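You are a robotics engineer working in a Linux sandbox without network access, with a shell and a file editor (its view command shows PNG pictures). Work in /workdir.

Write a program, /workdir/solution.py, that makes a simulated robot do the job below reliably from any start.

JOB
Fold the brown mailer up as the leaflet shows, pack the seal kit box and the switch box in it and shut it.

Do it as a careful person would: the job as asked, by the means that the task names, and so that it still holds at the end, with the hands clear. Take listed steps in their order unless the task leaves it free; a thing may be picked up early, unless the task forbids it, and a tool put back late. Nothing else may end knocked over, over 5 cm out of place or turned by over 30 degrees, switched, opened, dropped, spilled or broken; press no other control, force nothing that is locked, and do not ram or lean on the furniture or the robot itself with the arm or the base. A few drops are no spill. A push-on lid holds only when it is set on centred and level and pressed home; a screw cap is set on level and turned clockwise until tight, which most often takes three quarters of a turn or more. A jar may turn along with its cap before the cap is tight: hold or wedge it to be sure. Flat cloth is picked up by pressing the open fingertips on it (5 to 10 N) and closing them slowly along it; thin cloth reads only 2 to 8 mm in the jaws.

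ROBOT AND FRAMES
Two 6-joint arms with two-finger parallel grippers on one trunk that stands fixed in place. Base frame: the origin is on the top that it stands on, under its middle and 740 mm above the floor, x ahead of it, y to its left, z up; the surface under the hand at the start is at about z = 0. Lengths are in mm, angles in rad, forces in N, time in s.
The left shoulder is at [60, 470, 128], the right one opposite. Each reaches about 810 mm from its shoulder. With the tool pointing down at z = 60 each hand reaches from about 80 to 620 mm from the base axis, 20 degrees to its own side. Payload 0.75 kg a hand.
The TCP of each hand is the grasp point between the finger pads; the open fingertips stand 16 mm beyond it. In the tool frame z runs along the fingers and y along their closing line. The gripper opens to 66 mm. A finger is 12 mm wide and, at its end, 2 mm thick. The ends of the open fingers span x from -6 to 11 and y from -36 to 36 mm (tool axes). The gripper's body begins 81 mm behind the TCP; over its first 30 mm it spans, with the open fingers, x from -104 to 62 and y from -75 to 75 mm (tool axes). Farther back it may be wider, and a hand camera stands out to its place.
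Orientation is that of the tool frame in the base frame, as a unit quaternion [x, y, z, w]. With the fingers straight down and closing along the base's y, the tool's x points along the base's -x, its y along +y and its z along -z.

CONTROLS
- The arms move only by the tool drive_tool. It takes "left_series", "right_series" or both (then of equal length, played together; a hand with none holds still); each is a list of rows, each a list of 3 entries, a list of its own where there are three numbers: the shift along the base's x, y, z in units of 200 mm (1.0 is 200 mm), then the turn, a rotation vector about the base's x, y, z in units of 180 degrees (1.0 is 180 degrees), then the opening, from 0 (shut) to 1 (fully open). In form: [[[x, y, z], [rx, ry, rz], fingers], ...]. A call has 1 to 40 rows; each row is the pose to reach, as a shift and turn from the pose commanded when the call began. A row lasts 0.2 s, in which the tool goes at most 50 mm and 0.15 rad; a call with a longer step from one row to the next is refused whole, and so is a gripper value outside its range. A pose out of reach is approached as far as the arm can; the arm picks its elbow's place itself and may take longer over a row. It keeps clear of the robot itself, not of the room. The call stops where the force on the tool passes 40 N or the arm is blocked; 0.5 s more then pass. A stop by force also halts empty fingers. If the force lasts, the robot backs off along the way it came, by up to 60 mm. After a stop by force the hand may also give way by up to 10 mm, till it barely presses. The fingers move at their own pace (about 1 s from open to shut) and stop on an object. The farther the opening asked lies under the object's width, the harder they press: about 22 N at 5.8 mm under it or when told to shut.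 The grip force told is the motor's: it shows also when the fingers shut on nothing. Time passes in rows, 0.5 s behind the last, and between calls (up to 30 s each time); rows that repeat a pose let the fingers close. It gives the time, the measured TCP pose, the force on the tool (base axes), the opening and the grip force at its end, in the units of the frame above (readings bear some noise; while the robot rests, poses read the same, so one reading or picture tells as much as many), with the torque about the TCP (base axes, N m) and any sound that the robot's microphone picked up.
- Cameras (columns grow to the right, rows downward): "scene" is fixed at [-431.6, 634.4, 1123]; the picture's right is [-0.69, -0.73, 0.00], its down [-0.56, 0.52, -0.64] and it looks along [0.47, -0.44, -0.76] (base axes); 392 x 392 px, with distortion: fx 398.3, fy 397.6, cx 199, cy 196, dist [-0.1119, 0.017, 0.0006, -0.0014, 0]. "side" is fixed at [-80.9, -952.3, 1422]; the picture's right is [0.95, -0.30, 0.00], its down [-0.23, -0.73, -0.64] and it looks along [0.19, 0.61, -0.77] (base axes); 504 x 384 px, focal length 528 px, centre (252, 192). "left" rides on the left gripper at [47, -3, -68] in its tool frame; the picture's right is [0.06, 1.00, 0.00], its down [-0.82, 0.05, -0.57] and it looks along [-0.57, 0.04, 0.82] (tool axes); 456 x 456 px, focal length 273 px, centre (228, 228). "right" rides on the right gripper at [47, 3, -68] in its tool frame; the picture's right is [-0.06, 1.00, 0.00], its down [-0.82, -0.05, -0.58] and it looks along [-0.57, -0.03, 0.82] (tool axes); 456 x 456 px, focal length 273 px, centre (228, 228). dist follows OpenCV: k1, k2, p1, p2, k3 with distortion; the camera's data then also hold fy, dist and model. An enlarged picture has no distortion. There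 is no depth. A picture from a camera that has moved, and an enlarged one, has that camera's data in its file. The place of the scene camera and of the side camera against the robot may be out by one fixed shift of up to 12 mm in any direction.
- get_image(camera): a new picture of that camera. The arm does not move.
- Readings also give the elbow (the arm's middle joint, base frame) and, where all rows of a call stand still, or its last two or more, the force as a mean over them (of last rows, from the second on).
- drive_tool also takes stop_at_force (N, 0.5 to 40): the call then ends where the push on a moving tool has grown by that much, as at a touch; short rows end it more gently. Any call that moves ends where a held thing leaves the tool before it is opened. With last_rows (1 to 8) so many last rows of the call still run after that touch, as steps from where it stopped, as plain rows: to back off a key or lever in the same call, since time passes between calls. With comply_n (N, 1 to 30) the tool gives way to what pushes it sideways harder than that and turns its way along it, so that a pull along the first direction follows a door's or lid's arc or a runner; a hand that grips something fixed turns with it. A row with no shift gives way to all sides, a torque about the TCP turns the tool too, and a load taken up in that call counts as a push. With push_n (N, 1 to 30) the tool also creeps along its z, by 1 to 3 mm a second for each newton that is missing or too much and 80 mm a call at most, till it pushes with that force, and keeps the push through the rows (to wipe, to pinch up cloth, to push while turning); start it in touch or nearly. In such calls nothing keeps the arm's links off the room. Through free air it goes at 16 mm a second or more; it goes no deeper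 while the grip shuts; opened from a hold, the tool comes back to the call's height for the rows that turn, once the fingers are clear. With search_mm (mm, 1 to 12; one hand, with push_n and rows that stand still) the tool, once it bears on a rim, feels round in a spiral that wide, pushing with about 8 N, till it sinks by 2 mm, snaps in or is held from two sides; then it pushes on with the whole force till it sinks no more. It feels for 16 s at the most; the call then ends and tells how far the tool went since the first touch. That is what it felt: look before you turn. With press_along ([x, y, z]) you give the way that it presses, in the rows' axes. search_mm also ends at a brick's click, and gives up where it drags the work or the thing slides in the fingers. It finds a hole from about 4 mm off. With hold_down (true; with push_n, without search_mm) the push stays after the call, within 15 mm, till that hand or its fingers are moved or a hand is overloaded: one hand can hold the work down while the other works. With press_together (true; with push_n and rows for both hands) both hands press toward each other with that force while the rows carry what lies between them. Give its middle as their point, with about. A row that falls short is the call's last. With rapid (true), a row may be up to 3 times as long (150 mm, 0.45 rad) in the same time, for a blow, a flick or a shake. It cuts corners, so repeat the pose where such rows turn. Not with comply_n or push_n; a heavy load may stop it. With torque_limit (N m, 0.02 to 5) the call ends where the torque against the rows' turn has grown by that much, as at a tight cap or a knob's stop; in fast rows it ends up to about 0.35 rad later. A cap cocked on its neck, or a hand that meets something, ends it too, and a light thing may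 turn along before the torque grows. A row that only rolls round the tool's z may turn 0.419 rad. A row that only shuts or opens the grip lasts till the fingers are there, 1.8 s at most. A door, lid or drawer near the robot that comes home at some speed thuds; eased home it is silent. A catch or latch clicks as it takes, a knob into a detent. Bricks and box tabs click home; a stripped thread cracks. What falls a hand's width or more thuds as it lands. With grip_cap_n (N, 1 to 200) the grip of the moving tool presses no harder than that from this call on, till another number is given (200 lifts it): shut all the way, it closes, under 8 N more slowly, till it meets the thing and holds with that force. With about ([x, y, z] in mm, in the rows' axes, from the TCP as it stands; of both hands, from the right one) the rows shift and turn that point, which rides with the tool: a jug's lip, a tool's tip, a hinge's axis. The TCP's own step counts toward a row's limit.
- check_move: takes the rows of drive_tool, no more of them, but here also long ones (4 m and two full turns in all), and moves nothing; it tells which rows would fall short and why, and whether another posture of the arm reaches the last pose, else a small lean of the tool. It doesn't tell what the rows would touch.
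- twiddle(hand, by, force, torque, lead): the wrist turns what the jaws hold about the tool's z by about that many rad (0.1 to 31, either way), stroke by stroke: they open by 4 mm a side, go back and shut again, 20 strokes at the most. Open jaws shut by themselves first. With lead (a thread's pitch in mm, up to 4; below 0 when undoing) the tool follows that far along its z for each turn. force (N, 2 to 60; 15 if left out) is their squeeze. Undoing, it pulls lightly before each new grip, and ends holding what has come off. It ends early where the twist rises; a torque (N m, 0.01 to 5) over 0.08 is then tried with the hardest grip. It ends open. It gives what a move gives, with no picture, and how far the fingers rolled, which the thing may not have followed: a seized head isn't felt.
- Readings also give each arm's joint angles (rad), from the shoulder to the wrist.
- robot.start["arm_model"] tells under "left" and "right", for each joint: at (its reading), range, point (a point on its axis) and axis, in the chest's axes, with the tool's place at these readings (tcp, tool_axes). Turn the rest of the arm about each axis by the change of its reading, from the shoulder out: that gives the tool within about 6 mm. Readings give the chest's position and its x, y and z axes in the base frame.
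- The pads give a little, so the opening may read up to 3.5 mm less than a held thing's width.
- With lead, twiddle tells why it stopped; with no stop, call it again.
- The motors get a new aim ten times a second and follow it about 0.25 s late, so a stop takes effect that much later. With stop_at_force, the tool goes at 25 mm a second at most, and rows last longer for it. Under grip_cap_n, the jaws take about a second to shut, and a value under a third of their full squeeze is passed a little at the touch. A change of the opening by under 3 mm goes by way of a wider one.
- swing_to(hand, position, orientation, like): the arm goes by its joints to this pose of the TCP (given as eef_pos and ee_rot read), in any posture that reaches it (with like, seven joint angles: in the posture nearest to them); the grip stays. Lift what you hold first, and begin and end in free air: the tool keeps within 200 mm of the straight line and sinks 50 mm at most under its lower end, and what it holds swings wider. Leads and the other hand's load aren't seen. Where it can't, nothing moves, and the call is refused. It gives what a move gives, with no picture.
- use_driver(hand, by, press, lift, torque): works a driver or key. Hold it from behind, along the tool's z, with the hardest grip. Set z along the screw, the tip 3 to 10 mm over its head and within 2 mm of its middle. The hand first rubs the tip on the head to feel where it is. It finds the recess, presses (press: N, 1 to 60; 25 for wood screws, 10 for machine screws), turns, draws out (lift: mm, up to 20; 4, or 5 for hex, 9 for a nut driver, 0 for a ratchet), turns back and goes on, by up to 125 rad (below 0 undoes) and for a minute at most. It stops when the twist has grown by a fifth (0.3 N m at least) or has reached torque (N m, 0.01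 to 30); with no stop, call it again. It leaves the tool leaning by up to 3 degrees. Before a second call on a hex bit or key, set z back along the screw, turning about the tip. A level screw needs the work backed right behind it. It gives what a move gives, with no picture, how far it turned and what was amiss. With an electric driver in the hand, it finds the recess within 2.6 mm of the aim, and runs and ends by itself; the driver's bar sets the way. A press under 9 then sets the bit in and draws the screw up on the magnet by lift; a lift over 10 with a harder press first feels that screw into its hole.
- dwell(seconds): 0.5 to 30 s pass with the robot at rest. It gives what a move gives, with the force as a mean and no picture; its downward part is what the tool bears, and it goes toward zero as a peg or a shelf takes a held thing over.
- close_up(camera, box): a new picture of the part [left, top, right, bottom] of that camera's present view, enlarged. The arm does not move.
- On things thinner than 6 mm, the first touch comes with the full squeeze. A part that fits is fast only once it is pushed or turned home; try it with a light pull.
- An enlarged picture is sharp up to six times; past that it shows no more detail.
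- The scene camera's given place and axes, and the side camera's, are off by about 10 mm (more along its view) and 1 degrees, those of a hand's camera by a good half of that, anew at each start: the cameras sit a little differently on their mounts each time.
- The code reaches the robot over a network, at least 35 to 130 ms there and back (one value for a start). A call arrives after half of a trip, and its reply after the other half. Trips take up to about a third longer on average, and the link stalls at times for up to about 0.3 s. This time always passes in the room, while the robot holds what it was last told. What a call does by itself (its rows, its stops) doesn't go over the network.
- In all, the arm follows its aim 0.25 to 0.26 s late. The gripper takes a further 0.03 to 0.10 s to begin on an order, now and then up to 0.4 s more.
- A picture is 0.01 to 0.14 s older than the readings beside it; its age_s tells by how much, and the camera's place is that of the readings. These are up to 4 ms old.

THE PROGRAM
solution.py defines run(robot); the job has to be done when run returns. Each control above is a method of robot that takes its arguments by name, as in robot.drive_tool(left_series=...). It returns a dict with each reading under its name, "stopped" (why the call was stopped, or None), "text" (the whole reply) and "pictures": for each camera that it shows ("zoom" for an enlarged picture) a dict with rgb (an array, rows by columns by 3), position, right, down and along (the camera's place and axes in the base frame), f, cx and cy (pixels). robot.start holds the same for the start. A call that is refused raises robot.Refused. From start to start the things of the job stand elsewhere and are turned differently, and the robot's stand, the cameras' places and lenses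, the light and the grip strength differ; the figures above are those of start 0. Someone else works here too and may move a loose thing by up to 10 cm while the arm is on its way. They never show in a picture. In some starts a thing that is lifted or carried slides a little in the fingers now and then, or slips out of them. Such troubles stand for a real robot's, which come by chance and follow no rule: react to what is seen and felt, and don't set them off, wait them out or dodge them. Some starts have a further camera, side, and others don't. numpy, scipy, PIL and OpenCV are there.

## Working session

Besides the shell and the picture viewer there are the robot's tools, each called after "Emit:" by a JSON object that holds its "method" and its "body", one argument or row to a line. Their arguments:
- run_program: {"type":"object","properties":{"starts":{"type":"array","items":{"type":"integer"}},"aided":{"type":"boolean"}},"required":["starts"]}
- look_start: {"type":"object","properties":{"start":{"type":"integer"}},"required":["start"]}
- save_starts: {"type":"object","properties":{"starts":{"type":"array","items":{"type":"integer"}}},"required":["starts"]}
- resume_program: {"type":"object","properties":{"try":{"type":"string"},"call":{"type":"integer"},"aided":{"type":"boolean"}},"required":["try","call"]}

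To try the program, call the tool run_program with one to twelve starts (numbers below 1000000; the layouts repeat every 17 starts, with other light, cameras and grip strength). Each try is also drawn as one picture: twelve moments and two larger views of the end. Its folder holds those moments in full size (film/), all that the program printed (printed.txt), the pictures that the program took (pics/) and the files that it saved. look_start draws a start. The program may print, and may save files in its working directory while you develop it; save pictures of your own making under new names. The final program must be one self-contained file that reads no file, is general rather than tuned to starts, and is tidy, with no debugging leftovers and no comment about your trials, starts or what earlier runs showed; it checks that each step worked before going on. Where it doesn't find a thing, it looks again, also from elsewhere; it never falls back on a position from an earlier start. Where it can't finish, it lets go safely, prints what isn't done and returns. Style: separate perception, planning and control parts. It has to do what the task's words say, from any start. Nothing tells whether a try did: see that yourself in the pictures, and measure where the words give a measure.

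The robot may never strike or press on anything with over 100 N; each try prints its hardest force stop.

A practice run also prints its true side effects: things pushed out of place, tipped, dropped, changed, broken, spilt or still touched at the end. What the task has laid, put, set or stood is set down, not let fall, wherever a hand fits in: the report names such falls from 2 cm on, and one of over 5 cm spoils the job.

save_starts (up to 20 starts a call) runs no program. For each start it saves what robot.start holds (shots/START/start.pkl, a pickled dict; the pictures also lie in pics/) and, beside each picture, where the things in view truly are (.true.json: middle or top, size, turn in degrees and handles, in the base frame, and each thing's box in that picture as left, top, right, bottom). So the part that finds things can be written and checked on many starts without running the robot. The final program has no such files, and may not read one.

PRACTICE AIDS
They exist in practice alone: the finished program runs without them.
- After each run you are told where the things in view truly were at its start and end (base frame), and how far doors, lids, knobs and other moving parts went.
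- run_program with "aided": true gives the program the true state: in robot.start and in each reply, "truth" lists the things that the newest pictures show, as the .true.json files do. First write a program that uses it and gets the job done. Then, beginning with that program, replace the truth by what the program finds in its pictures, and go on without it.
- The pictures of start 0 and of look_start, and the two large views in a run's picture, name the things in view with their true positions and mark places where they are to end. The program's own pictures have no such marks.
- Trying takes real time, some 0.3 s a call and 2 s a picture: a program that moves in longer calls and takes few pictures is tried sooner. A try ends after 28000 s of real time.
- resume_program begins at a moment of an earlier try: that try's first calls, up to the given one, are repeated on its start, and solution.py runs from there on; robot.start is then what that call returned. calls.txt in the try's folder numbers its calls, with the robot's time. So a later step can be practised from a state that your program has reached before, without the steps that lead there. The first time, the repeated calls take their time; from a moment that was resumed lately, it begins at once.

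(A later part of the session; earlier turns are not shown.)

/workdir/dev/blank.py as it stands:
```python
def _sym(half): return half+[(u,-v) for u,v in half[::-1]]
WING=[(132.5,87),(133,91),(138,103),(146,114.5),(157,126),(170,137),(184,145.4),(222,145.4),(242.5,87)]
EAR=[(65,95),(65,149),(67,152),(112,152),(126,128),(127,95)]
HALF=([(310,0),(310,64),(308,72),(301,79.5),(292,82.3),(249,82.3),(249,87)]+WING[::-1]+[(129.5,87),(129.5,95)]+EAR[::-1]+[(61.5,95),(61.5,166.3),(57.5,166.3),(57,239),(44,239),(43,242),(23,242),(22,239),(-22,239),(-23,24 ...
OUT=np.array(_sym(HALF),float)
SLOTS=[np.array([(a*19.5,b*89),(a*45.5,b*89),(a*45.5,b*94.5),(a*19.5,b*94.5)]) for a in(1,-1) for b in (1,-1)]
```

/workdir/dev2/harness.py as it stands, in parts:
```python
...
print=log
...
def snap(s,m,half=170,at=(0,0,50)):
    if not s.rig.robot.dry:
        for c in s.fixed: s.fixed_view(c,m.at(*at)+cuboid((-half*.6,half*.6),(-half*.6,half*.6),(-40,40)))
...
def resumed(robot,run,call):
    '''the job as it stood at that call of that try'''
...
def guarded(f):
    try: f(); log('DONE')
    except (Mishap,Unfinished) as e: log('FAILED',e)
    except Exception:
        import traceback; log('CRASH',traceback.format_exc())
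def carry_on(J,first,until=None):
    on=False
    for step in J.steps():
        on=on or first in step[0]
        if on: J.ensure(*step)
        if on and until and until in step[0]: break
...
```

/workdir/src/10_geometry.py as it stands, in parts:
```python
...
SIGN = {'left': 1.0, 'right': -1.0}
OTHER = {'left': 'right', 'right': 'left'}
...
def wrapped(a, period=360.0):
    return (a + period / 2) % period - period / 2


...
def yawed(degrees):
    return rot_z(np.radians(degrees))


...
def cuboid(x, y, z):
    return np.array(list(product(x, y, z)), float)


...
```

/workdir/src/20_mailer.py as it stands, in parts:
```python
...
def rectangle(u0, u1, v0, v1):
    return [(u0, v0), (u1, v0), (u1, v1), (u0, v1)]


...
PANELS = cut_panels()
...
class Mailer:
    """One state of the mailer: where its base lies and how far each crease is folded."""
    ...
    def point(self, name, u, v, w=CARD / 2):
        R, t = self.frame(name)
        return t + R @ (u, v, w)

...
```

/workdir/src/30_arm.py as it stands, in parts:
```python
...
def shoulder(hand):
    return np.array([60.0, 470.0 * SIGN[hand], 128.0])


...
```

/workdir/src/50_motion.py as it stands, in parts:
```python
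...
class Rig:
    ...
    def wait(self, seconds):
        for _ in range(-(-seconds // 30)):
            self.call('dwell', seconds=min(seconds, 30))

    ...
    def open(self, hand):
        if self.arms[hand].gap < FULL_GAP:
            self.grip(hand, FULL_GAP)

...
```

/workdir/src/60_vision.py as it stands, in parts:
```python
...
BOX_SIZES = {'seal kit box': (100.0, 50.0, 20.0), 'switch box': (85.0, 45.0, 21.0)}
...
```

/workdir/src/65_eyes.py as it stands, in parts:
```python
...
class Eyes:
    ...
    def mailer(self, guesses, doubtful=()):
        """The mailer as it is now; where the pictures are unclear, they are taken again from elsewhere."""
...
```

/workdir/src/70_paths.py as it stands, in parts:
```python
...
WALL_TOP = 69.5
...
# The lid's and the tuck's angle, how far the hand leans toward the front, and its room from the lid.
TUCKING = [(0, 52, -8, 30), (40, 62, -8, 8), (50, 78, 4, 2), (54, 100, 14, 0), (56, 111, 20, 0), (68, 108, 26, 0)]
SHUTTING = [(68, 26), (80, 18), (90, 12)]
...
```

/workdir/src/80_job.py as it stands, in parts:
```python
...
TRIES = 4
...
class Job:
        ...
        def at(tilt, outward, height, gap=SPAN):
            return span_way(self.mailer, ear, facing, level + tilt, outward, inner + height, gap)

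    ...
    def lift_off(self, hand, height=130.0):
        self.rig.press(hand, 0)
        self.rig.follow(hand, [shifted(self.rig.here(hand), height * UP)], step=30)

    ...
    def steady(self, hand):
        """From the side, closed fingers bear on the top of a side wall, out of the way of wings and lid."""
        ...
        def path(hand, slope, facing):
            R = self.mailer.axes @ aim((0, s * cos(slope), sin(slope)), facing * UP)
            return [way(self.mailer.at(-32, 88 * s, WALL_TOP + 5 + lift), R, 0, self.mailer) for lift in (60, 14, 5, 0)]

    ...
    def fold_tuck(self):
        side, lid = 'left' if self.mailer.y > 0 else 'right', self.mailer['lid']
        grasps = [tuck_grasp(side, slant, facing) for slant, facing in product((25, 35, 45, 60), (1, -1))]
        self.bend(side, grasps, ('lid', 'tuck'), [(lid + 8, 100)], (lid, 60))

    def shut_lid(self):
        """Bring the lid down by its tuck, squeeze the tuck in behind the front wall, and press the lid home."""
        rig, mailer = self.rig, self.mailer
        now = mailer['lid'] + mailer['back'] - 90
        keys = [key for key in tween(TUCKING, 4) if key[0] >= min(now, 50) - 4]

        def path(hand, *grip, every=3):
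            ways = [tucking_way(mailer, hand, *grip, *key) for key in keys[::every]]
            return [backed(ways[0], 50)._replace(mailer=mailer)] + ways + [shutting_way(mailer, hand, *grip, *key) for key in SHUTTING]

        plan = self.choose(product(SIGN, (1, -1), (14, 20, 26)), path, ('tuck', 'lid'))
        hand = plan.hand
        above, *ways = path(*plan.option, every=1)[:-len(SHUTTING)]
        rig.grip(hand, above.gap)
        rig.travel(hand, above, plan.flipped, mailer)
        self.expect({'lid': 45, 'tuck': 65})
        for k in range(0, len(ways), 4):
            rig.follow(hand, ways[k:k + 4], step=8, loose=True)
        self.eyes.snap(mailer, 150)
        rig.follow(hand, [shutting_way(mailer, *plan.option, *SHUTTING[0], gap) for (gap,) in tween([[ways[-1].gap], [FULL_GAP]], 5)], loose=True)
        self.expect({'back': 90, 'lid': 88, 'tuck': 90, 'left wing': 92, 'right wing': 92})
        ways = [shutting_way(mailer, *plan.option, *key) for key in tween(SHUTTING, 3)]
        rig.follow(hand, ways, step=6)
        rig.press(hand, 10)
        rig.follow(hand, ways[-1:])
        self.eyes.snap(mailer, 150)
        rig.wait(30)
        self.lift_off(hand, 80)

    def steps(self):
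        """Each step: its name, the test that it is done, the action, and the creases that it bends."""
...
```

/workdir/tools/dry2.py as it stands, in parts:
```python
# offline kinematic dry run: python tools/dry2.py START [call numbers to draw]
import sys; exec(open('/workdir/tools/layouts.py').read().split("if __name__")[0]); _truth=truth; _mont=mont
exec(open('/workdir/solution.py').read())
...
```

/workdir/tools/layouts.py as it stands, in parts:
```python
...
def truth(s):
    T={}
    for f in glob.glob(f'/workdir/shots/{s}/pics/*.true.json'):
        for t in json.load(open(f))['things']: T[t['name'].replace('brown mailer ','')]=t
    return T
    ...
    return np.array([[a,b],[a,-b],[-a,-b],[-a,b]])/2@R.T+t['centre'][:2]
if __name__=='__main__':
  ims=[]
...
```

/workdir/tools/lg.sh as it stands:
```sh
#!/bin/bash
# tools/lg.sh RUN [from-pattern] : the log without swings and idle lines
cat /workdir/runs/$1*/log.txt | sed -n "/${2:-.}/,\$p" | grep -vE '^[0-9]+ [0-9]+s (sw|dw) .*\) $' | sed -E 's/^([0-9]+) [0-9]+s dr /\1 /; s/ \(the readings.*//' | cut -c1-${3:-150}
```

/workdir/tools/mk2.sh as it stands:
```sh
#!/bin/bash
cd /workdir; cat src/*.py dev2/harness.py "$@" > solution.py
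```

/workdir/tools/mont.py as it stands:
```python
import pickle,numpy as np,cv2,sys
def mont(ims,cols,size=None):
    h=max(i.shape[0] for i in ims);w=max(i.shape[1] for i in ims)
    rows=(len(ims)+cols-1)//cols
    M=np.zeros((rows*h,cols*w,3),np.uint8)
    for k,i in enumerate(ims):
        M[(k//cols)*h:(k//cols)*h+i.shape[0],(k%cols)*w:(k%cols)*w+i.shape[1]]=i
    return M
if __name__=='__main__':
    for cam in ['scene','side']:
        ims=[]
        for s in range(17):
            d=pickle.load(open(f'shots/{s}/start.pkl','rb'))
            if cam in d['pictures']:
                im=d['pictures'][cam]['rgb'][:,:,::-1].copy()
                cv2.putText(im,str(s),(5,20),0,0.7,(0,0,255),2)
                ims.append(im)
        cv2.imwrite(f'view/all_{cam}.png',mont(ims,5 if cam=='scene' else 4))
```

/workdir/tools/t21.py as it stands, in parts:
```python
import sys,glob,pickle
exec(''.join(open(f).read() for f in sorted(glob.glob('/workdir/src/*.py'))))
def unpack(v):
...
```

```bash
cd /workdir; tools/lg.sh 047 . 190 | grep -v ' sw ' | head -120
```

```text
#### folding the left wing in at call 552
  plan ('right', 32, -1)  20 {} 0.1s
555 r e2/0 F[2 4 2] g0.0/22 M(274,-6,-0) 
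557 r e4/0 F[1 0 6] g0.0/22 M(274,-6,-0) 
558 r e3/1 F[ 2 2 19] g0.0/22 M(274,-6,-0) rt=88 ri=92
  plan ('left', Grasp(panel='left wing', point=(209.5, 131.0), slant=30.0, facing=1))  -4 {'tuck': -3, 'lid': 3} 0.3s
560 l e0/0 F[0 0 1] g29.7/0 M(274,-6,-0) 
561 l e2/0 F[2 1 7] g1.8/27 M(274,-6,0) 
562 l e58/77 F[0 6 1] g1.8/28 M(272,-6,1) li=11 lw=78
563 l e6/2 F[-2 13 1] g2.8/28 M(270,-6,1) li=13 tu=-29 lw=152
564 1013s dw M(269,-7,1) ri=85
565 l e1/0 F[ 0 -5 1] g1.8/28 M(270,-7,1) li=-3 tu=-14 lw=96
566 l e0/0 F[ 1 -7 0] g19.9/0 M(270,-7,1) li=0 lw=92
567 l e1/0 F[ 0 0 -3] g19.9/0 M(273,-7,1) ba=90
568 r e1/0 F[ 0 0 -3] g0.0/22 M(273,-7,1) 
569 l e5/0 F[ 0 2 -2] g66.2/0 M(273,-7,1) 
573 r e5/1 F[ 0 -1 -2] g65.7/0 M(273,-7,1) 
  look M(277,-3,1) ba=89 tu=-13 fr=87 lw=91 lbe=89 lfe=89 lo=89 lt=89 li=88 rw=2 rbe=84 rfe=87 ro=89 rt=90 ri=90 | d(3.8,4.6,0.7) rbe=84/90 rt=90/95 ri=90/85 share 0.86 3.3s
#### folding the right wing in at call 578
  plan ('left', 32, -1) flip 20 {} 0.1s
579 l e6/1 F[ 2 -1 1] g0.2/22 M(273,-7,1) 
583 l e2/0 F[-1 -3 4] g0.2/22 M(273,-7,1) 
584 l e1/1 F[ 0 -4 16] g0.2/22 M(272,-4,-0) lt=91 li=89
  plan ('right', Grasp(panel='right wing', point=(209.5, -131.0), slant=-30.0, facing=-1))  -5 {'tuck': -3, 'lid': 3} 0.2s
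586 r e1/0 F[0 1 2] g30.2/0 M(272,-4,-0) 
587 r e2/0 F[1 0 4] g2.0/28 M(272,-4,-0) 
588 r e55/78 F[-1 -2 -2] g2.2/28 M(272,-4,-0) li=9 rw=75
589 r e4/2 F[-2 -6 -2] g2.9/28 M(269,-5,-2) li=15 tu=-22 rw=147
591 r e5/1 F[0 6 0] g2.0/28 M(271,-4,-1) li=0 tu=-14 rw=94
592 r e1/0 F[2 6 1] g20.1/0 M(271,-4,-1) li=2 rw=89
593 r e2/0 F[ 0 0 -3] g20.1/0 M(271,-4,-1) 
594 l e2/0 F[ 0 -1 -3] g0.2/22 M(269,-2,-1) 
595 l e4/1 F[ 0 -2 -2] g65.9/0 M(273,-1,-4) 
601 r e7/1 F[0 2 1] g65.6/0 M(275,-1,-4) 
  look M(279,4,-4) ba=88 li=4 tu=-16 fr=86 lw=91 lbe=89 lfe=86 lo=90 lt=89 li=88 rw=87 rbe=83 rfe=84 ro=89 rt=90 ri=90 | d(3.6,4.8,0.8) lfe=86/90 lt=89/95 rbe=83/90 rfe=84/90 rt=90/94 ri=90/
#### folding the tuck in at call 606
  plan ('right', 32, -1)  19 {} 0.1s
607 r e4/1 F[ 0 1 -1] g0.2/21 M(275,-1,-5) 
609 r e3/0 F[1 2 4] g0.2/21 M(275,-1,-4) 
610 r e1/1 F[ 0 2 16] g0.2/21 M(274,-3,-4) 
  plan ('left', Grasp(panel='tuck', point=(285.0, 58.0), slant=60.0, facing=1)) flip -3 {'left wing': -2} 0.4s
613 l e1/0 F[-3 3 0] g30.1/0 M(274,-3,-4) 
614 l e2/1 F[-2 2 1] g2.1/28 M(274,-3,-4) 
615 l e36/44 F[-2 0 5] g2.0/27 M(275,-3,-4) li=8 tu=58
616 l e4/1 F[-5 2 3] g2.0/28 M(275,-3,-4) li=11 tu=98
618 l e3/0 F[-1 -2 0] g2.1/29 M(276,-4,-5) li=3 tu=60
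619 l e2/0 F[ 0 0 -3] g19.7/0 M(276,-4,-5) tu=58
620 l e3/0 F[ 2 -4 0] g19.7/0 M(276,-4,-5) 
621 r e1/0 F[ 0 0 -3] g0.2/22 M(275,-7,-4) 
622 l e3/0 F[ 0 -1 1] g66.1/0 M(275,-7,-4) 
626 r e3/0 F[ 0 1 -3] g66.0/0 M(279,-9,-2) 
  look M(282,-4,-1) ba=88 li=3 tu=60 fr=86 lw=91 lbe=89 lfe=84 lo=89 lt=90 li=87 rw=88 rbe=83 rfe=82 ro=89 rt=89 ri=90 | d(3.5,4.7,1.0) lfe=84/90 lt=90/95 rbe=83/90 rfe=82/90 rt=89/95 ri=90/
#### shutting the lid at call 631
  plan ('right', -1, 20)  11 {'front': 11} 0.4s
632 r e1/0 F[-2 -2 -3] g59.2/0 M(279,-9,-2) 
634 r e2/1 F[5 6 3] g55.2/0 M(279,-9,-2) li=12 tu=60
635 r e5/1 F[5 5 4] g54.0/0 M(279,-8,-2) ba=91 li=18 tu=75
636 r e5/1 F[4 7 3] g57.1/2 M(278,-8,-2) li=35
637 r e7/1 F[1 4 4] g54.1/2 M(278,-8,-3) li=46 tu=84
638 r e7/1 F[1 4 3] g48.5/2 M(280,-8,-2) li=50 tu=93
639 r e6/1 F[0 4 1] g44.7/2 M(294,-6,1) li=58 tu=83
640 r e3/0 F[-1 1 4] g49.1/1 M(295,-6,2) li=70 tu=79
643 r e4/1 F[1 2 2] g65.8/0 M(294,-6,1) tu=59
644 r e8/1 F[-3 -8 9] g65.8/0 M(295,-5,1) li=86 tu=40
645 r e7/1 F[ 1 5 13] g65.8/0 M(295,-5,1) tu=33
648 1223s dw M(294,-6,2) tu=19
649 r e2/0 F[ 1 -1 -3] g65.8/0 M(293,-9,2) li=55 tu=38
  look M(297,-4,2) ba=90 li=56 tu=37 fr=87 lw=92 lbe=89 lfe=85 lo=89 lt=89 li=87 rw=92 rbe=84 rfe=81 ro=89 rt=89 ri=90 | d(3.2,4.9,0.8) lfe=85/90 lt=89/94 rbe=84/90 rfe=81/90 rt=89/94 ri=90/
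#### shutting the lid at call 657
  plan ('left', 1, 14)  14 {} 0.2s
658 l e2/0 F[-1 2 -2] g55.8/0 M(293,-9,2) 
660 l e2/0 F[ 2 -6 2] g53.5/0 M(296,-9,1) li=63 tu=42
661 l e2/0 F[ 1 -6 0] g48.6/0 M(304,-10,0) li=68
662 l e2/0 F[ 0 -1 3] g51.1/0 M(310,-11,-1) li=74
663 l e2/0 F[ 0 -1 3] g48.6/0 M(312,-11,-2) li=80
666 l e4/1 F[ 1 -4 1] g65.7/0 M(312,-11,-2) li=73
667 l e7/1 F[-3 6 4] g65.7/0 M(313,-12,-2) li=86 tu=35
668 l e6/1 F[ 1 -5 10] g66.1/1 M(313,-12,-2) tu=28
671 1281s dw M(312,-10,-2) tu=16
672 l e2/0 F[ 0 0 -2] g65.7/0 M(311,-9,-2) li=55 tu=33
  look M(314,-3,-1) ba=89 li=57 tu=33 fr=88 lw=92 lbe=89 lfe=85 lo=90 lt=89 li=87 rw=90 rbe=83 rfe=81 ro=88 rt=89 ri=89 | d(3.3,5.7,0.9) lfe=85/90 lt=89/94 rbe=83/90 rfe=81/90 rt=89/94 ri=89
FAILED shutting the lid
```

```bash
cd /workdir && ls runs/047_start4/pics | grep -v json | tail -22 | tr '\n' ' '; cat tools/show.py
```

```text
664_zoom.png 665_zoom.png 685_left.png 689_right.png 690_zoom.png 691_zoom.png 701_zoom.png 702_zoom.png 706_zoom.png 707_zoom.png 713_left.png 716_right.png 717_zoom.png 718_zoom.png 725_zoom.png 726_zoom.png 730_zoom.png 731_zoom.png 736_left.png 740_right.png 741_zoom.png 742_zoom.png import sys,glob,cv2,os; sys.path.insert(0,'/workdir/tools')
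from mont import mont
# usage: show.py run cols scale [pattern|indices]
run=sorted(glob.glob(f'/workdir/runs/{int(sys.argv[1]):03d}_*'))[0]
cols=int(sys.argv[2]); sc=float(sys.argv[3])
fs=sorted(f for f in glob.glob(run+'/pics/*.png') if not os.path.basename(f).startswith('000'))
if len(sys.argv)>4:
    a=sys.argv[4]
    if a[0].isalpha(): fs=[f for f in fs if any(x in os.path.basename(f) for x in a.split(','))]
    else: fs=eval('fs['+a+']')
if len(sys.argv)>5: fs=eval('fs['+sys.argv[5]+']')
ims=[]
for f in fs:
    im=cv2.resize(cv2.imread(f),None,fx=sc,fy=sc,interpolation=cv2.INTER_AREA)
    cv2.putText(im,os.path.basename(f)[:-4],(3,14),0,0.45,(0,0,255),1); ims.append(im)
print(len(ims)); cv2.imwrite('/workdir/view/a.png',mont(ims,cols))
```

```bash
cd /workdir && python tools/show.py 47 4 0.7 701,702,706,707
```

```text
Traceback (most recent call last):
  File "/workdir/tools/show.py", line 10, in <module>
    else: fs=eval('fs['+a+']')
             ~~~~^^^^^^^^^^^^^
  File "<string>", line 1, in <module>
TypeError: list indices must be integers or slices, not tuple
```

View /workdir/view/a.png

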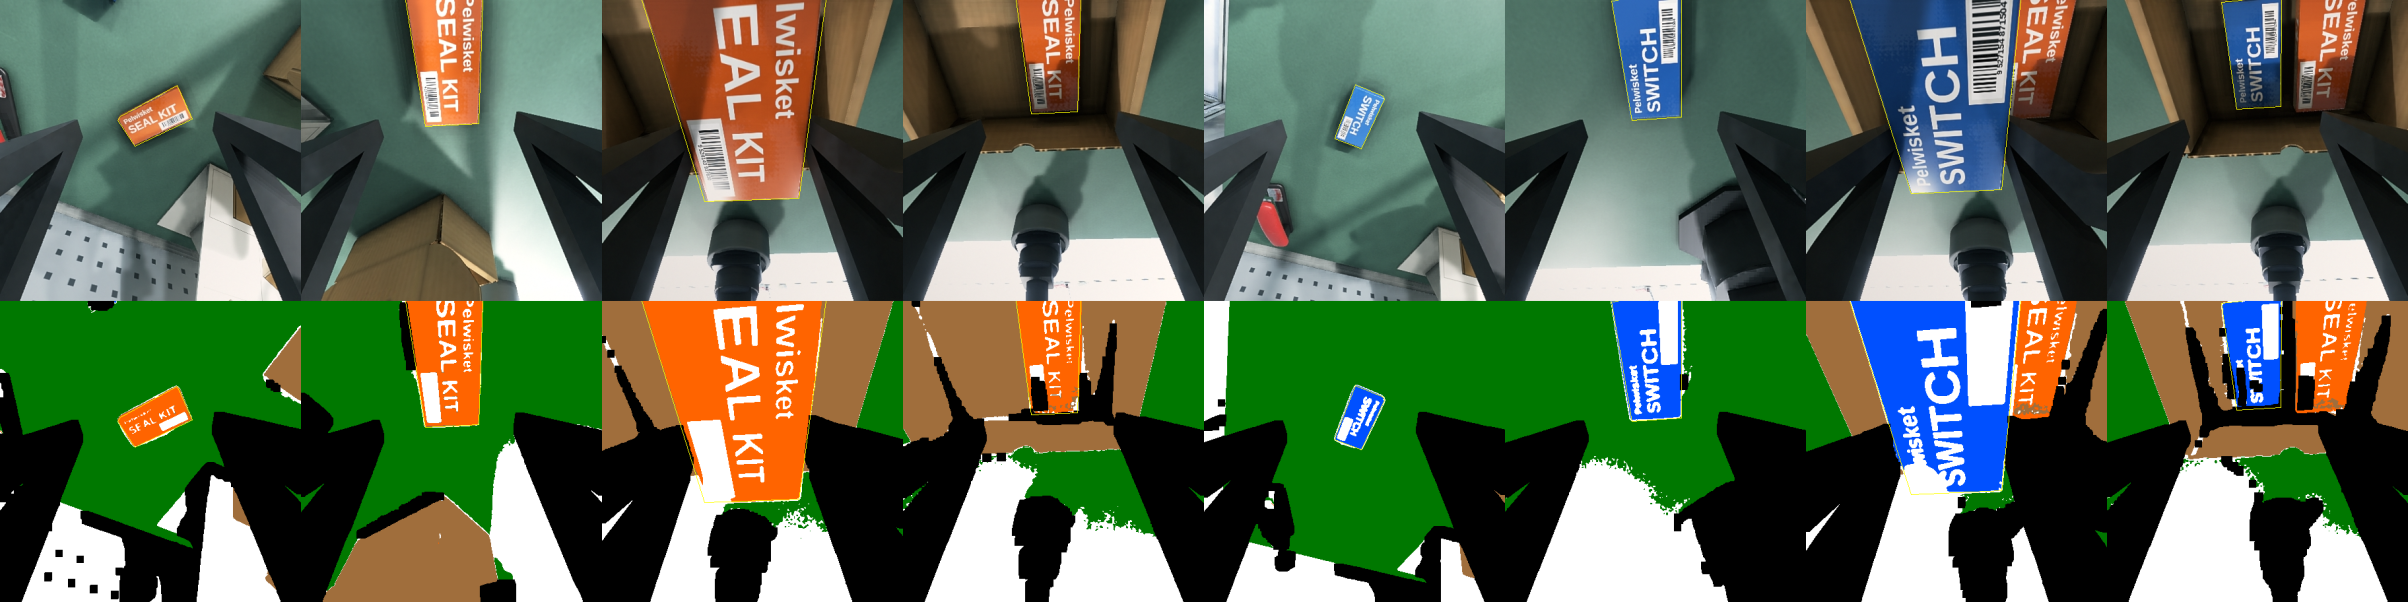

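```bash
cd /workdir && python tools/show.py 47 2 0.9 x,701,702,706,707
```

```text
4
```

View /workdir/view/a.png

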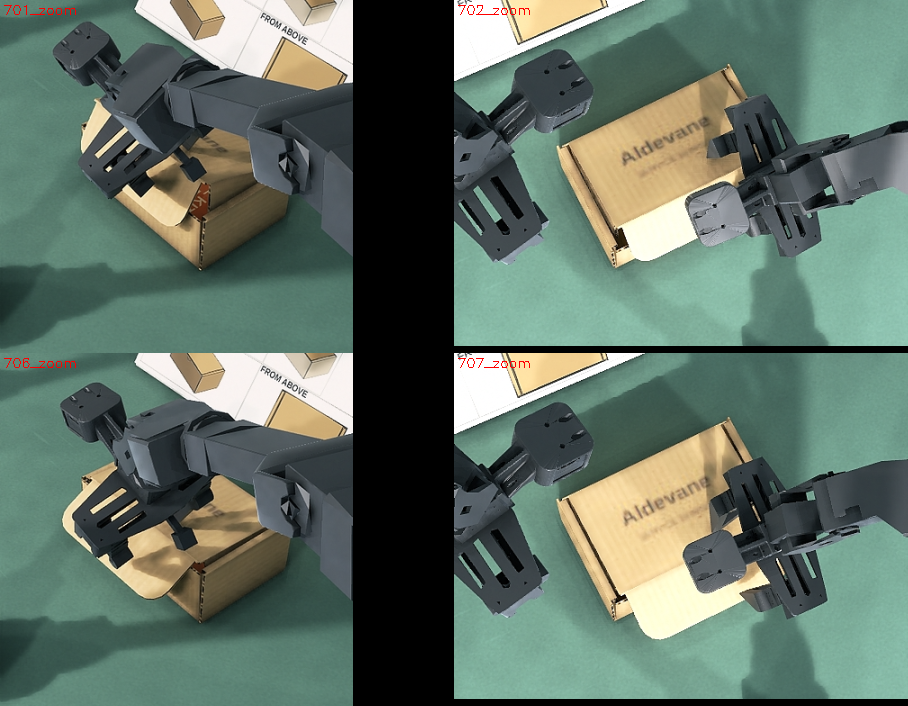

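```bash
cd /workdir && python - <<'E'
p='src/70_paths.py'; s=open(p).read()
s=s.replace("TUCKING = [(0, 52, -8, 30), (40, 62, -8, 8), (50, 78, 4, 2), (54, 100, 14, 0), (56, 111, 20, 0), (68, 108, 26, 0)]",
"TUCKING = [(0, 52, -8, 30), (38, 66, -8, 8), (48, 84, 4, 2), (52, 104, 14, 0), (54, 116, 20, -1), (68, 112, 26, -1)]")
open(p,'w').write(s)
p='src/80_job.py'; s=open(p).read()
s=s.replace("self.mailer.at(-32, 88 * s, WALL_TOP + 5 + lift)","self.mailer.at(-32, 92 * s, WALL_TOP + 6 + lift)")
s=s.replace("        hand = plan.hand\n        above,","        hand = plan.hand\n        self.steady(OTHER[hand])\n        above,")
s=s.replace("        rig.wait(30)\n        self.lift_off(hand, 80)\n","        rig.wait(30)\n        self.lift_off(OTHER[hand], 60)\n        self.lift_off(hand, 80)\n")
s=s.replace("[(lid + 8, 100)], (lid, 60))","[(min(lid + 8, 30), 100)], (min(lid, 35), 60))")
open(p,'w').write(s)
E
cat > dev2/x4.py <<'E'
def run(robot):
    global TRIES; TRIES=1
    J,R=resumed(robot,'047_start4',631)
    def f():
        carry_on(J,'shutting')
        for _ in range(3): J.rig.wait(30); J.eyes.snap(J.mailer,150); J.rig.wait(1)
    guarded(f)
E
tools/mk2.sh dev2/x4.py
```

```text
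(no output)
```

Emit:
{"method": "resume_program", "body": {
  "try": "047_start4",
  "call": 631,
  "aided": true
}}

```text
start 4: the program ran to its end; ended at 1352 s after 49 calls; force stops 0; side effects: none; picture: runs/048_start4/film.png
truly, at the start (base frame, mm): brown mailer middle [162.0, 155.0, 2.0], turned -86.0 degrees; seal kit box middle [463.0, -213.0, 10.0], turned 146.0 degrees; brown mailer inside top [166.0, 155.0, 3.0], turned -86.0 degrees; switch box middle [209.0, -170.0, 11.0], turned -57.0 degrees; brown mailer lid middle [351.0, 169.0, 2.0], turned to -0.0 degrees (shut 90.0, open 0.0); brown mailer tuck flap middle [441.0, 176.0, 2.0], turned to -0.0 degrees (shut 90.0, open 0.0); brown mailer right lid wing middle [360.0, 57.0, 2.0], turned to 0.0 degrees (shut 90.0, open 0.0); mailer leaflet middle [592.0, 127.0, 133.0], turned -91.0 degrees; brown mailer left lid wing middle [343.0, 281.0, 2.0], turned to 0.0 degrees (shut 90.0, open 0.0); brown mailer back wall middle [257.0, 162.0, 2.0], turned to -0.0 degrees (shut 90.0, open 0.0); brown mailer right back ear middle [265.0, 40.0, 2.0], turned to 0.0 degrees (shut 90.0, open 0.0); brown mailer left back ear middle [247.0, 284.0, 2.0], turned to 0.0 degrees (shut 90.0, open 0.0); brown mailer right inner wall middle [177.0, -51.0, 2.0], turned to 0.0 degrees (shut 90.0, open 0.0); brown mailer right wall top middle [175.0, -15.0, 2.0], turned to 0.0 degrees (shut 90.0, open 0.0); brown mailer right outer wall middle [172.0, 23.0, 2.0], turned to 0.0 degrees (shut 90.0, open 0.0); brown mailer left outer wall middle [152.0, 287.0, 2.0], turned to 0.0 degrees (shut 90.0, open 0.0)
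truly, at the end (base frame, mm): brown mailer middle [280.0, -11.0, 2.0], turned -92.0 degrees; seal kit box middle [283.0, -48.0, 13.0], turned 179.0 degrees; brown mailer inside top [284.0, -12.0, 3.0], turned -92.0 degrees; switch box middle [287.0, 15.0, 14.0], turned -2.0 degrees; brown mailer right wall top middle [277.0, -107.0, 69.0], turned to 94.4 degrees (shut 90.0, open 0.0); brown mailer left wall top middle [284.0, 84.0, 69.0], turned to 93.2 degrees (shut 90.0, open 0.0); brown mailer right lid wing middle [277.0, -99.0, 42.0], turned to 89.1 degrees (shut 90.0, open 0.0); brown mailer right front ear middle [241.0, -105.0, 36.0], turned to 89.5 degrees (shut 90.0, open 0.0); brown mailer right outer wall middle [276.0, -110.0, 36.0], turned to 89.6 degrees (shut 90.0, open 0.0); brown mailer left lid wing middle [284.0, 75.0, 42.0], turned to 92.1 degrees (shut 90.0, open 0.0); brown mailer left front ear middle [248.0, 85.0, 36.0], turned to 89.5 degrees (shut 90.0, open 0.0); brown mailer right inner wall middle [277.0, -103.0, 36.0], turned to 85.0 degrees (shut 90.0, open 0.0); brown mailer left outer wall middle [284.0, 87.0, 36.0], turned to 89.6 degrees (shut 90.0, open 0.0); brown mailer left inner wall middle [283.0, 80.0, 36.0], turned to 86.2 degrees (shut 90.0, open 0.0); brown mailer lid middle [280.0, -11.0, 67.0], turned to 91.1 degrees (shut 90.0, open 0.0); brown mailer front wall middle [217.0, -9.0, 35.0], turned to 86.7 degrees (shut 90.0, open 0.0)
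truly, parts that move: brown mailer lid turns from 90 (shut) to 0 (open) degrees: -0 at the start, -2.6 to 91.1 on the way, 91.1 at the end; brown mailer tuck flap turns from 90 (shut) to 0 (open) degrees: -0 at the start, -29.6 to 110.8 on the way, 88.5 at the end; brown mailer right lid wing turns from 90 (shut) to 0 (open) degrees: 0 at the start, 0 to 148.3 on the way, 89.1 at the end; brown mailer left lid wing turns from 90 (shut) to 0 (open) degrees: 0 at the start, 0 to 154 on the way, 92.1 at the end; brown mailer back wall turns from 90 (shut) to 0 (open) degrees: -0 at the start, -0 to 91.1 on the way, 91.1 at the end; brown mailer right back ear turns from 90 (shut) to 0 (open) degrees: 0 at the start, 0 to 90 on the way, 89.6 at the end; brown mailer left back ear turns from 90 (shut) to 0 (open) degrees: 0 at the start, 0 to 89.6 on the way, 89.6 at the end; brown mailer right inner wall turns from 90 (shut) to 0 (open) degrees: 0 at the start, 0 to 98.7 on the way, 85 at the end
```

```bash
cd /workdir; tools/lg.sh 048 . 190 | grep -v ' sw ' | head -120
```

```text
#### shutting the lid at call 631
  plan ('right', -1, 20)  11 {'front': 11} 0.8s
  plan ('left', 32, -1) flip 21 {} 0.1s
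634 l e3/0 F[-2 2 -2] g0.0/22 M(281,-9,-2) 
638 l e1/0 F[1 0 5] g0.0/22 M(281,-9,-2) 
639 l e1/0 F[ 0 -1 16] g0.0/22 M(281,-9,-2) 
640 r e2/0 F[0 0 0] g58.9/0 M(281,-9,-2) 
642 r e4/1 F[5 6 4] g56.4/0 M(281,-9,-2) li=12 tu=59
643 r e4/1 F[5 5 4] g54.4/0 M(281,-9,-2) li=18 tu=75
644 r e7/1 F[4 5 3] g56.5/1 M(280,-9,-2) li=34
645 r e7/1 F[2 4 4] g53.9/2 M(280,-9,-2) li=44 tu=83
646 r e7/1 F[0 4 3] g48.2/0 M(280,-9,-2) li=48 tu=96
647 r e8/1 F[0 2 0] g38.3/4 M(280,-9,-2) li=53 tu=111
648 r e5/1 F[-1 2 6] g45.9/3 M(281,-9,-2) li=67
651 r e5/1 F[2 4 2] g66.0/0 M(281,-9,-2) li=65 tu=102
652 r e4/1 F[-2 -5 2] g66.0/0 M(281,-9,-2) li=88 tu=91
653 r e2/1 F[1 5 6] g66.0/0 M(281,-9,-2) li=91 tu=88
657 l e1/0 F[-1 -1 -3] g0.0/22 M(281,-9,-2) 
658 r e2/0 F[ 1 -1 -2] g66.0/0 M(280,-11,-2) 
659 l e3/0 F[-1 0 -4] g65.8/0 M(280,-11,-2) 
  look M(283,-7,-1) ba=89 li=94 tu=84 fr=87 lw=89 lbe=89 lfe=85 lo=88 lt=90 li=87 rw=89 rbe=83 rfe=81 ro=89 rt=89 ri=90 | d(3.1,4.5,0.8) tu=84/88 lfe=85/90 lt=90/93 rbe=83/90 rfe=81/90 rt=89
DONE
```

View /workdir/runs/048_start4/film.png

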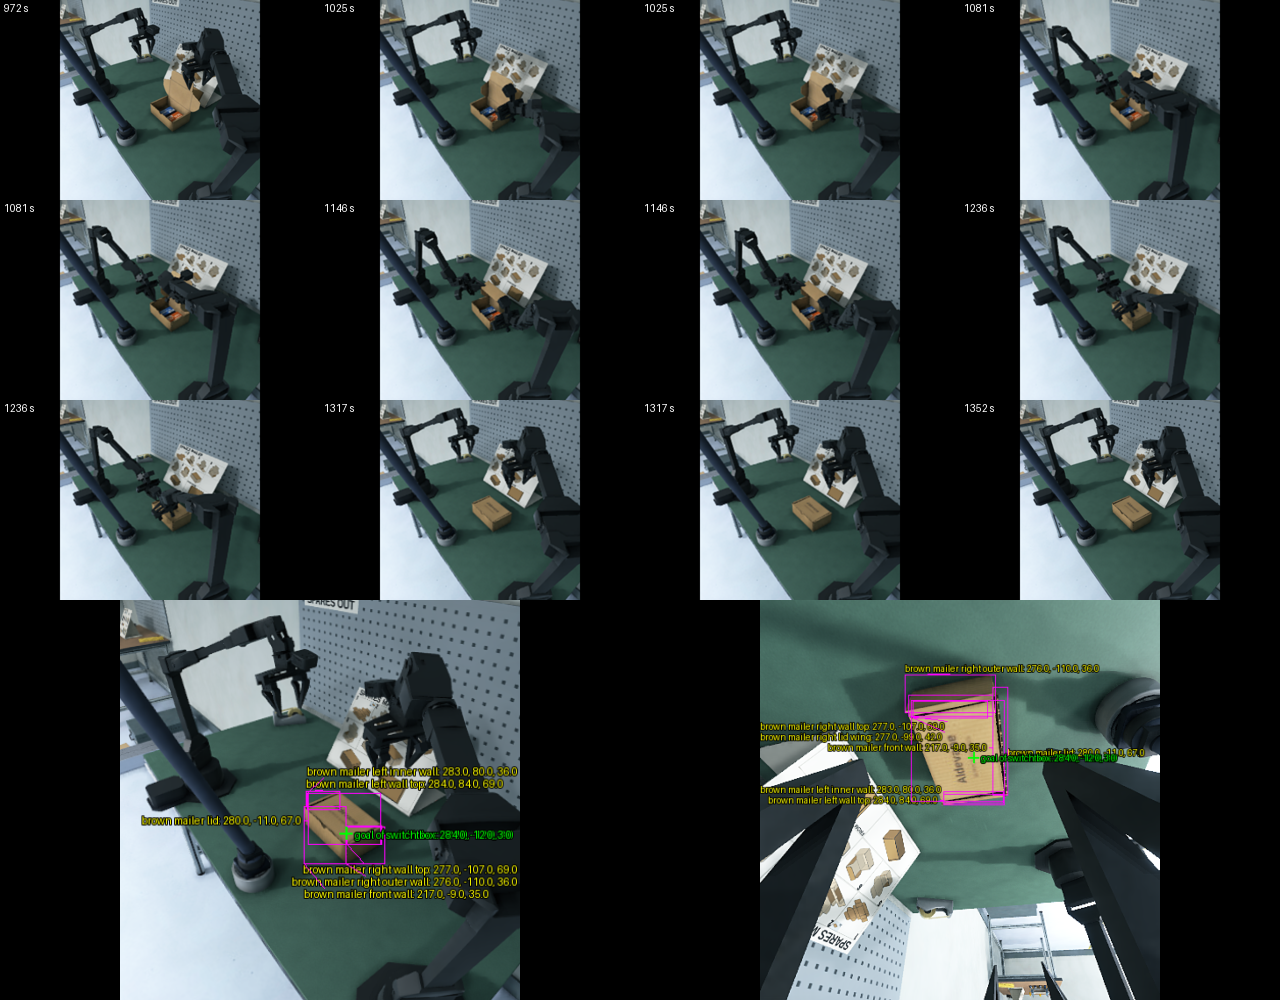

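```bash
cd /workdir && cat > tools/t22.py <<'E'
import glob
exec(open('/workdir/tools/layouts.py').read().split("if __name__")[0]); _t=truth
exec(''.join(open(f).read() for f in sorted(glob.glob('/workdir/src/*.py'))))
ims=[]
for s in range(17):
    T=_t(s); im=np.full((300,480,3),255,np.uint8); px=lambda P:np.round(np.array(P)[:,[1,0]]*(-.3,-.3)+(240,225)).astype(np.int32)
    t=T['brown mailer']; m=Mailer(*t['centre'][:2],t['yaw']+90)
    for n,p in PANELS.items(): cv2.polylines(im,[px([m.point(n,*q) for q in p.outline])],True,(0,110,200),1,cv2.LINE_AA)
    o=''
    for n,x in T.items():
        if 'brown' in n: continue
        sz=x['size']; c=cuboid((-sz[0]/2,sz[0]/2),(-sz[1]/2,sz[1]/2),(0,))@yawed(x['yaw']).T+(*x['centre'][:2],0)
        cv2.polylines(im,[cv2.convexHull(px(c))],True,(0,0,255) if 'seal' in n else (255,0,0) if 'switch' in n else (0,0,0),1,cv2.LINE_AA)
        if n in BOX_SIZES: o+=' %s r=%d'%(x['centre'][:2],min(np.linalg.norm(x['centre'][:2]-shoulder(h)[:2]) for h in SIGN))
    for h in SIGN: cv2.circle(im,tuple(px([shoulder(h)])[0]),30,(90,90,90),1)
    cv2.circle(im,(240,225),12,(0,0,0),-1); cv2.putText(im,'%d (%d,%d,%d)'%(s,m.x,m.y,wrapped(m.yaw)),(4,16),0,.55,(0,0,0),1); cv2.rectangle(im,(0,0),(479,299),(200,200,200)); ims.append(im); print(s,o)
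ims+=[ims[0]*0]*3
cv2.imwrite('/workdir/view/a.png',np.vstack([np.hstack(ims[i:i+4]) for i in range(0,20,4)]))
E
python tools/t22.py
```

```text
Traceback (most recent call last):
  File "/workdir/tools/t22.py", line 12, in <module>
    sz=x['size']; c=cuboid((-sz[0]/2,sz[0]/2),(-sz[1]/2,sz[1]/2),(0,))@yawed(x['yaw']).T+(*x['centre'][:2],0)
                                                                                           ~^^^^^^^^^^
KeyError: 'centre'
```

View /workdir/view/a.png

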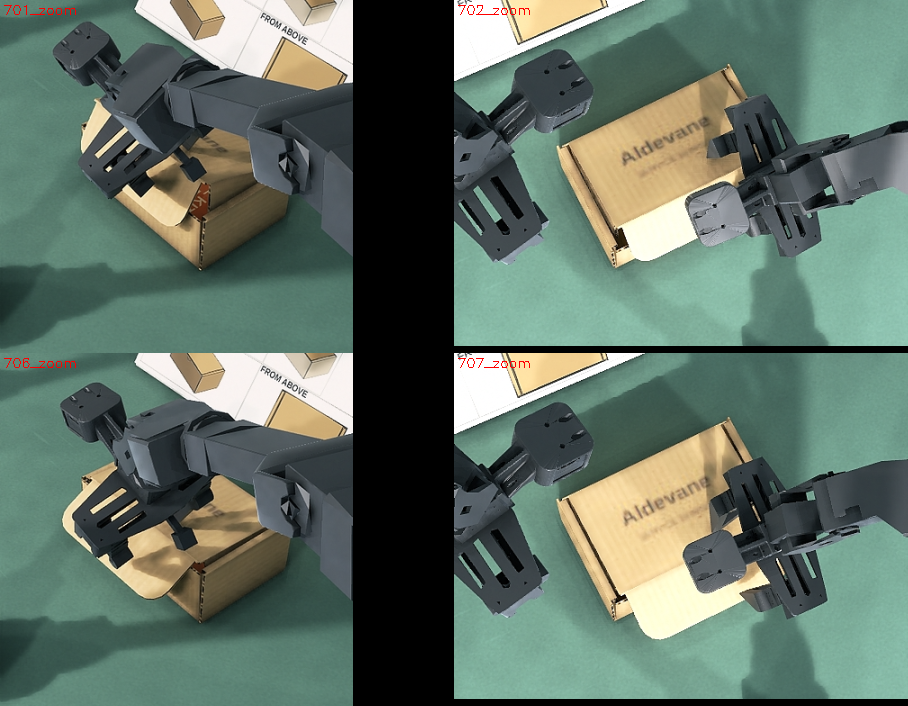

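```bash
cd /workdir && sed -i "s/if 'brown' in n: continue/if 'brown' in n or 'centre' not in x: continue/" tools/t22.py && python tools/t22.py && echo ok
```

```text
Traceback (most recent call last):
  File "/workdir/tools/t22.py", line 12, in <module>
    sz=x['size']; c=cuboid((-sz[0]/2,sz[0]/2),(-sz[1]/2,sz[1]/2),(0,))@yawed(x['yaw']).T+(*x['centre'][:2],0)
       ~^^^^^^^^
KeyError: 'size'
```

```bash
cd /workdir && python - <<'E'
exec(open('/workdir/tools/layouts.py').read().split("if __name__")[0])
for s in (0,14):
  for n,x in truth(s).items():
    if 'brown' not in n: print(s,{k:v for k,v in x.items() if k!='box'})
E
sed -i "s/or 'centre' not in x:/or 'centre' not in x or 'size' not in x:/" tools/t22.py && python tools/t22.py && echo ok
```

```text
0 {'name': 'seal kit box', 'centre': [547.0, -54.0, 10.0], 'size': [100.0, 50.0, 20.0], 'yaw': -113.0, 'tilt': 0, 'foot_top_z': [0.0, 20.0]}
0 {'name': 'brown mailer inside', 'top': [146.0, 187.0, 3.0], 'size': [152.0, 96.0], 'yaw': -117.0}
0 {'name': 'switch box', 'centre': [108.0, -165.0, 11.0], 'size': [85.0, 45.0, 21.0], 'yaw': 169.0, 'tilt': 0, 'foot_top_z': [0.0, 21.0]}
0 {'name': 'brown mailer right lid wing', 'centre': [260.0, 1.0, 2.0], 'handles': [[259.0, -27.0, 2.0]], 'moves': 'turns', 'axis': [-0.89, 0.46, 0.0], 'pivot': [270.0, 25.0, 2.0], 'now': 0.0, 'shut_open': [90.0, 0.0]}
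0 {'name': 'brown mailer tuck flap', 'centre': [391.0, 60.0, 2.0], 'handles': [[411.0, 50.0, 2.0]], 'moves': 'turns', 'axis': [-0.46, -0.89, 0.0], 'pivot': [364.0, 74.0, 2.0], 'now': -0.0, 'shut_open': [90.0, 0.0]}
0 {'name': 'brown mailer lid', 'centre': [311.0, 101.0, 2.0], 'moves': 'turns', 'axis': [-0.46, -0.89, 0.0], 'pivot': [258.0, 129.0, 2.0], 'now': -0.0, 'shut_open': [90.0, 0.0]}
0 {'name': 'brown mailer right back ear', 'centre': [170.0, 37.0, 2.0], 'handles': [[156.0, 19.0, 2.0]], 'moves': 'turns', 'axis': [-0.89, 0.46, 0.0], 'pivot': [185.0, 60.0, 2.0], 'now': 0.0, 'shut_open': [90.0, 0.0]}
0 {'name': 'mailer leaflet', 'centre': [557.0, 275.0, 133.0], 'size': [420.0, 193.0, 265.0], 'yaw': -80.0, 'tilt': 0, 'foot_top_z': [0.0, 265.0]}
0 {'name': 'brown mailer back wall', 'centre': [228.0, 145.0, 2.0], 'moves': 'turns', 'axis': [-0.46, -0.89, 0.0], 'pivot': [197.0, 160.0, 2.0], 'now': -0.0, 'shut_open': [90.0, 0.0]}
0 {'name': 'brown mailer left lid wing', 'centre': [363.0, 201.0, 2.0], 'handles': [[386.0, 218.0, 2.0]], 'moves': 'turns', 'axis': [0.89, -0.46, 0.0], 'pivot': [350.0, 179.0, 2.0], 'now': 0.0, 'shut_open': [90.0, 0.0]}
0 {'name': 'brown mailer left inner wall', 'centre': [238.0, 372.0, 2.0], 'handles': [[250.0, 395.0, 2.0]], 'moves': 'turns', 'axis': [0.89, -0.46, 0.0], 'pivot': [223.0, 342.0, 2.0], 'now': 0.0, 'shut_open': [90.0, 0.0]}
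0 {'name': 'brown mailer left back ear', 'centre': [283.0, 254.0, 2.0], 'handles': [[289.0, 275.0, 2.0]], 'moves': 'turns', 'axis': [0.89, -0.46, 0.0], 'pivot': [272.0, 229.0, 2.0], 'now': 0.0, 'shut_open': [90.0, 0.0]}
0 {'name': 'brown mailer left wall top', 'centre': [221.0, 340.0, 2.0], 'moves': 'turns', 'axis': [0.89, -0.46, 0.0], 'pivot': [219.0, 336.0, 2.0], 'now': 0.0, 'shut_open': [90.0, 0.0]}
0 {'name': 'brown mailer left outer wall', 'centre': [204.0, 306.0, 2.0], 'moves': 'turns', 'axis': [0.89, -0.46, 0.0], 'pivot': [188.0, 276.0, 2.0], 'now': 0.0, 'shut_open': [90.0, 0.0]}
0 {'name': 'brown mailer right outer wall', 'centre': [82.0, 71.0, 2.0], 'moves': 'turns', 'axis': [-0.89, 0.46, 0.0], 'pivot': [98.0, 101.0, 2.0], 'now': 0.0, 'shut_open': [90.0, 0.0]}
14 {'name': 'seal kit box', 'centre': [119.0, 280.0, 10.0], 'size': [100.0, 50.0, 20.0], 'yaw': 3.0, 'tilt': 0, 'foot_top_z': [0.0, 20.0]}
14 {'name': 'brown mailer inside', 'top': [248.0, -15.0, 3.0], 'size': [152.0, 96.0], 'yaw': 58.0}
14 {'name': 'switch box', 'centre': [182.0, 430.0, 11.0], 'size': [85.0, 45.0, 21.0], 'yaw': 98.0, 'tilt': 0, 'foot_top_z': [0.0, 21.0]}
14 {'name': 'brown mailer right outer wall', 'centre': [322.0, 95.0, 2.0], 'moves': 'turns', 'axis': [0.85, -0.53, 0.0], 'pivot': [304.0, 67.0, 2.0], 'now': 0.0, 'shut_open': [90.0, 0.0]}
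14 {'name': 'brown mailer front wall', 'centre': [332.0, -67.0, 2.0], 'moves': 'turns', 'axis': [-0.53, -0.85, 0.0], 'pivot': [304.0, -49.0, 2.0], 'now': 0.0, 'shut_open': [90.0, 0.0]}
14 {'name': 'brown mailer right front ear', 'centre': [397.0, 37.0, 2.0], 'handles': [[405.0, 57.0, 2.0]], 'moves': 'turns', 'axis': [0.85, -0.53, 0.0], 'pivot': [384.0, 12.0, 2.0], 'now': -0.0, 'shut_open': [90.0, 0.0]}
14 {'name': 'brown mailer back wall', 'centre': [171.0, 34.0, 2.0], 'moves': 'turns', 'axis': [0.53, 0.85, 0.0], 'pivot': [200.0, 16.0, 2.0], 'now': -0.0, 'shut_open': [90.0, 0.0]}
14 {'name': 'brown mailer right wall top', 'centre': [342.0, 127.0, 2.0], 'moves': 'turns', 'axis': [0.85, -0.53, 0.0], 'pivot': [340.0, 124.0, 2.0], 'now': 0.0, 'shut_open': [90.0, 0.0]}
14 {'name': 'brown mailer right back ear', 'centre': [237.0, 137.0, 2.0], 'handles': [[252.0, 154.0, 2.0]], 'moves': 'turns', 'axis': [0.85, -0.53, 0.0], 'pivot': [221.0, 115.0, 2.0], 'now': 0.0, 'shut_open': [90.0, 0.0]}
14 {'name': 'brown mailer right inner wall', 'centre': [362.0, 158.0, 2.0], 'handles': [[375.0, 180.0, 2.0]], 'moves': 'turns', 'axis': [0.85, -0.53, 0.0], 'pivot': [344.0, 130.0, 2.0], 'now': 0.0, 'shut_open': [90.0, 0.0]}
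14 {'name': 'brown mailer left outer wall', 'centre': [181.0, -129.0, 2.0], 'moves': 'turns', 'axis': [-0.85, 0.53, 0.0], 'pivot': [199.0, -100.0, 2.0], 'now': 0.0, 'shut_open': [90.0, 0.0]}
14 {'name': 'brown mailer left front ear', 'centre': [266.0, -171.0, 2.0], 'handles': [[251.0, -187.0, 2.0]], 'moves': 'turns', 'axis': [-0.85, 0.53, 0.0], 'pivot': [283.0, -148.0, 2.0], 'now': -0.0, 'shut_open': [90.0, 0.0]}
14 {'name': 'brown mailer left back ear', 'centre': [107.0, -70.0, 2.0], 'handles': [[98.0, -91.0, 2.0]], 'moves': 'turns', 'axis': [-0.85, 0.53, 0.0], 'pivot': [120.0, -46.0, 2.0], 'now': 0.0, 'shut_open': [90.0, 0.0]}
14 {'name': 'brown mailer lid', 'centre': [91.0, 84.0, 2.0], 'moves': 'turns', 'axis': [0.53, 0.85, 0.0], 'pivot': [142.0, 52.0, 2.0], 'now': -0.0, 'shut_open': [90.0, 0.0]}
14 {'name': 'brown mailer right lid wing', 'centre': [151.0, 180.0, 2.0], 'handles': [[154.0, 208.0, 2.0]], 'moves': 'turns', 'axis': [0.85, -0.53, 0.0], 'pivot': [139.0, 157.0, 2.0], 'now': 0.0, 'shut_open': [90.0, 0.0]}
0  [547.0, -54.0] r=640 [108.0, -165.0] r=308
1  [326.0, -86.0] r=467 [188.0, -144.0] r=350
2  [211.0, -99.0] r=400 [132.0, -270.0] r=212
3  [416.0, -326.0] r=384 [240.0, -191.0] r=332
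4  [463.0, -213.0] r=477 [209.0, -170.0] r=334
5  [406.0, -217.0] r=428 [340.0, -40.0] r=513
6  [366.0, -305.0] r=347 [299.0, -63.0] r=471
7  [421.0, 5.0] r=588 [334.0, -280.0] r=333
8  [520.0, -277.0] r=498 [172.0, -226.0] r=268
9  [592.0, -302.0] r=557 [360.0, -72.0] r=498
10  [350.0, -30.0] r=526 [353.0, -274.0] r=352
11  [509.0, -143.0] r=555 [363.0, -149.0] r=441
12  [609.0, -262.0] r=587 [283.0, -120.0] r=415
13  [365.0, -125.0] r=460 [147.0, -182.0] r=300
14  [119.0, 280.0] r=198 [182.0, 430.0] r=128
15  [343.0, -131.0] r=441 [274.0, -260.0] r=299
16  [416.0, -77.0] r=530 [265.0, -206.0] r=334
ok
```

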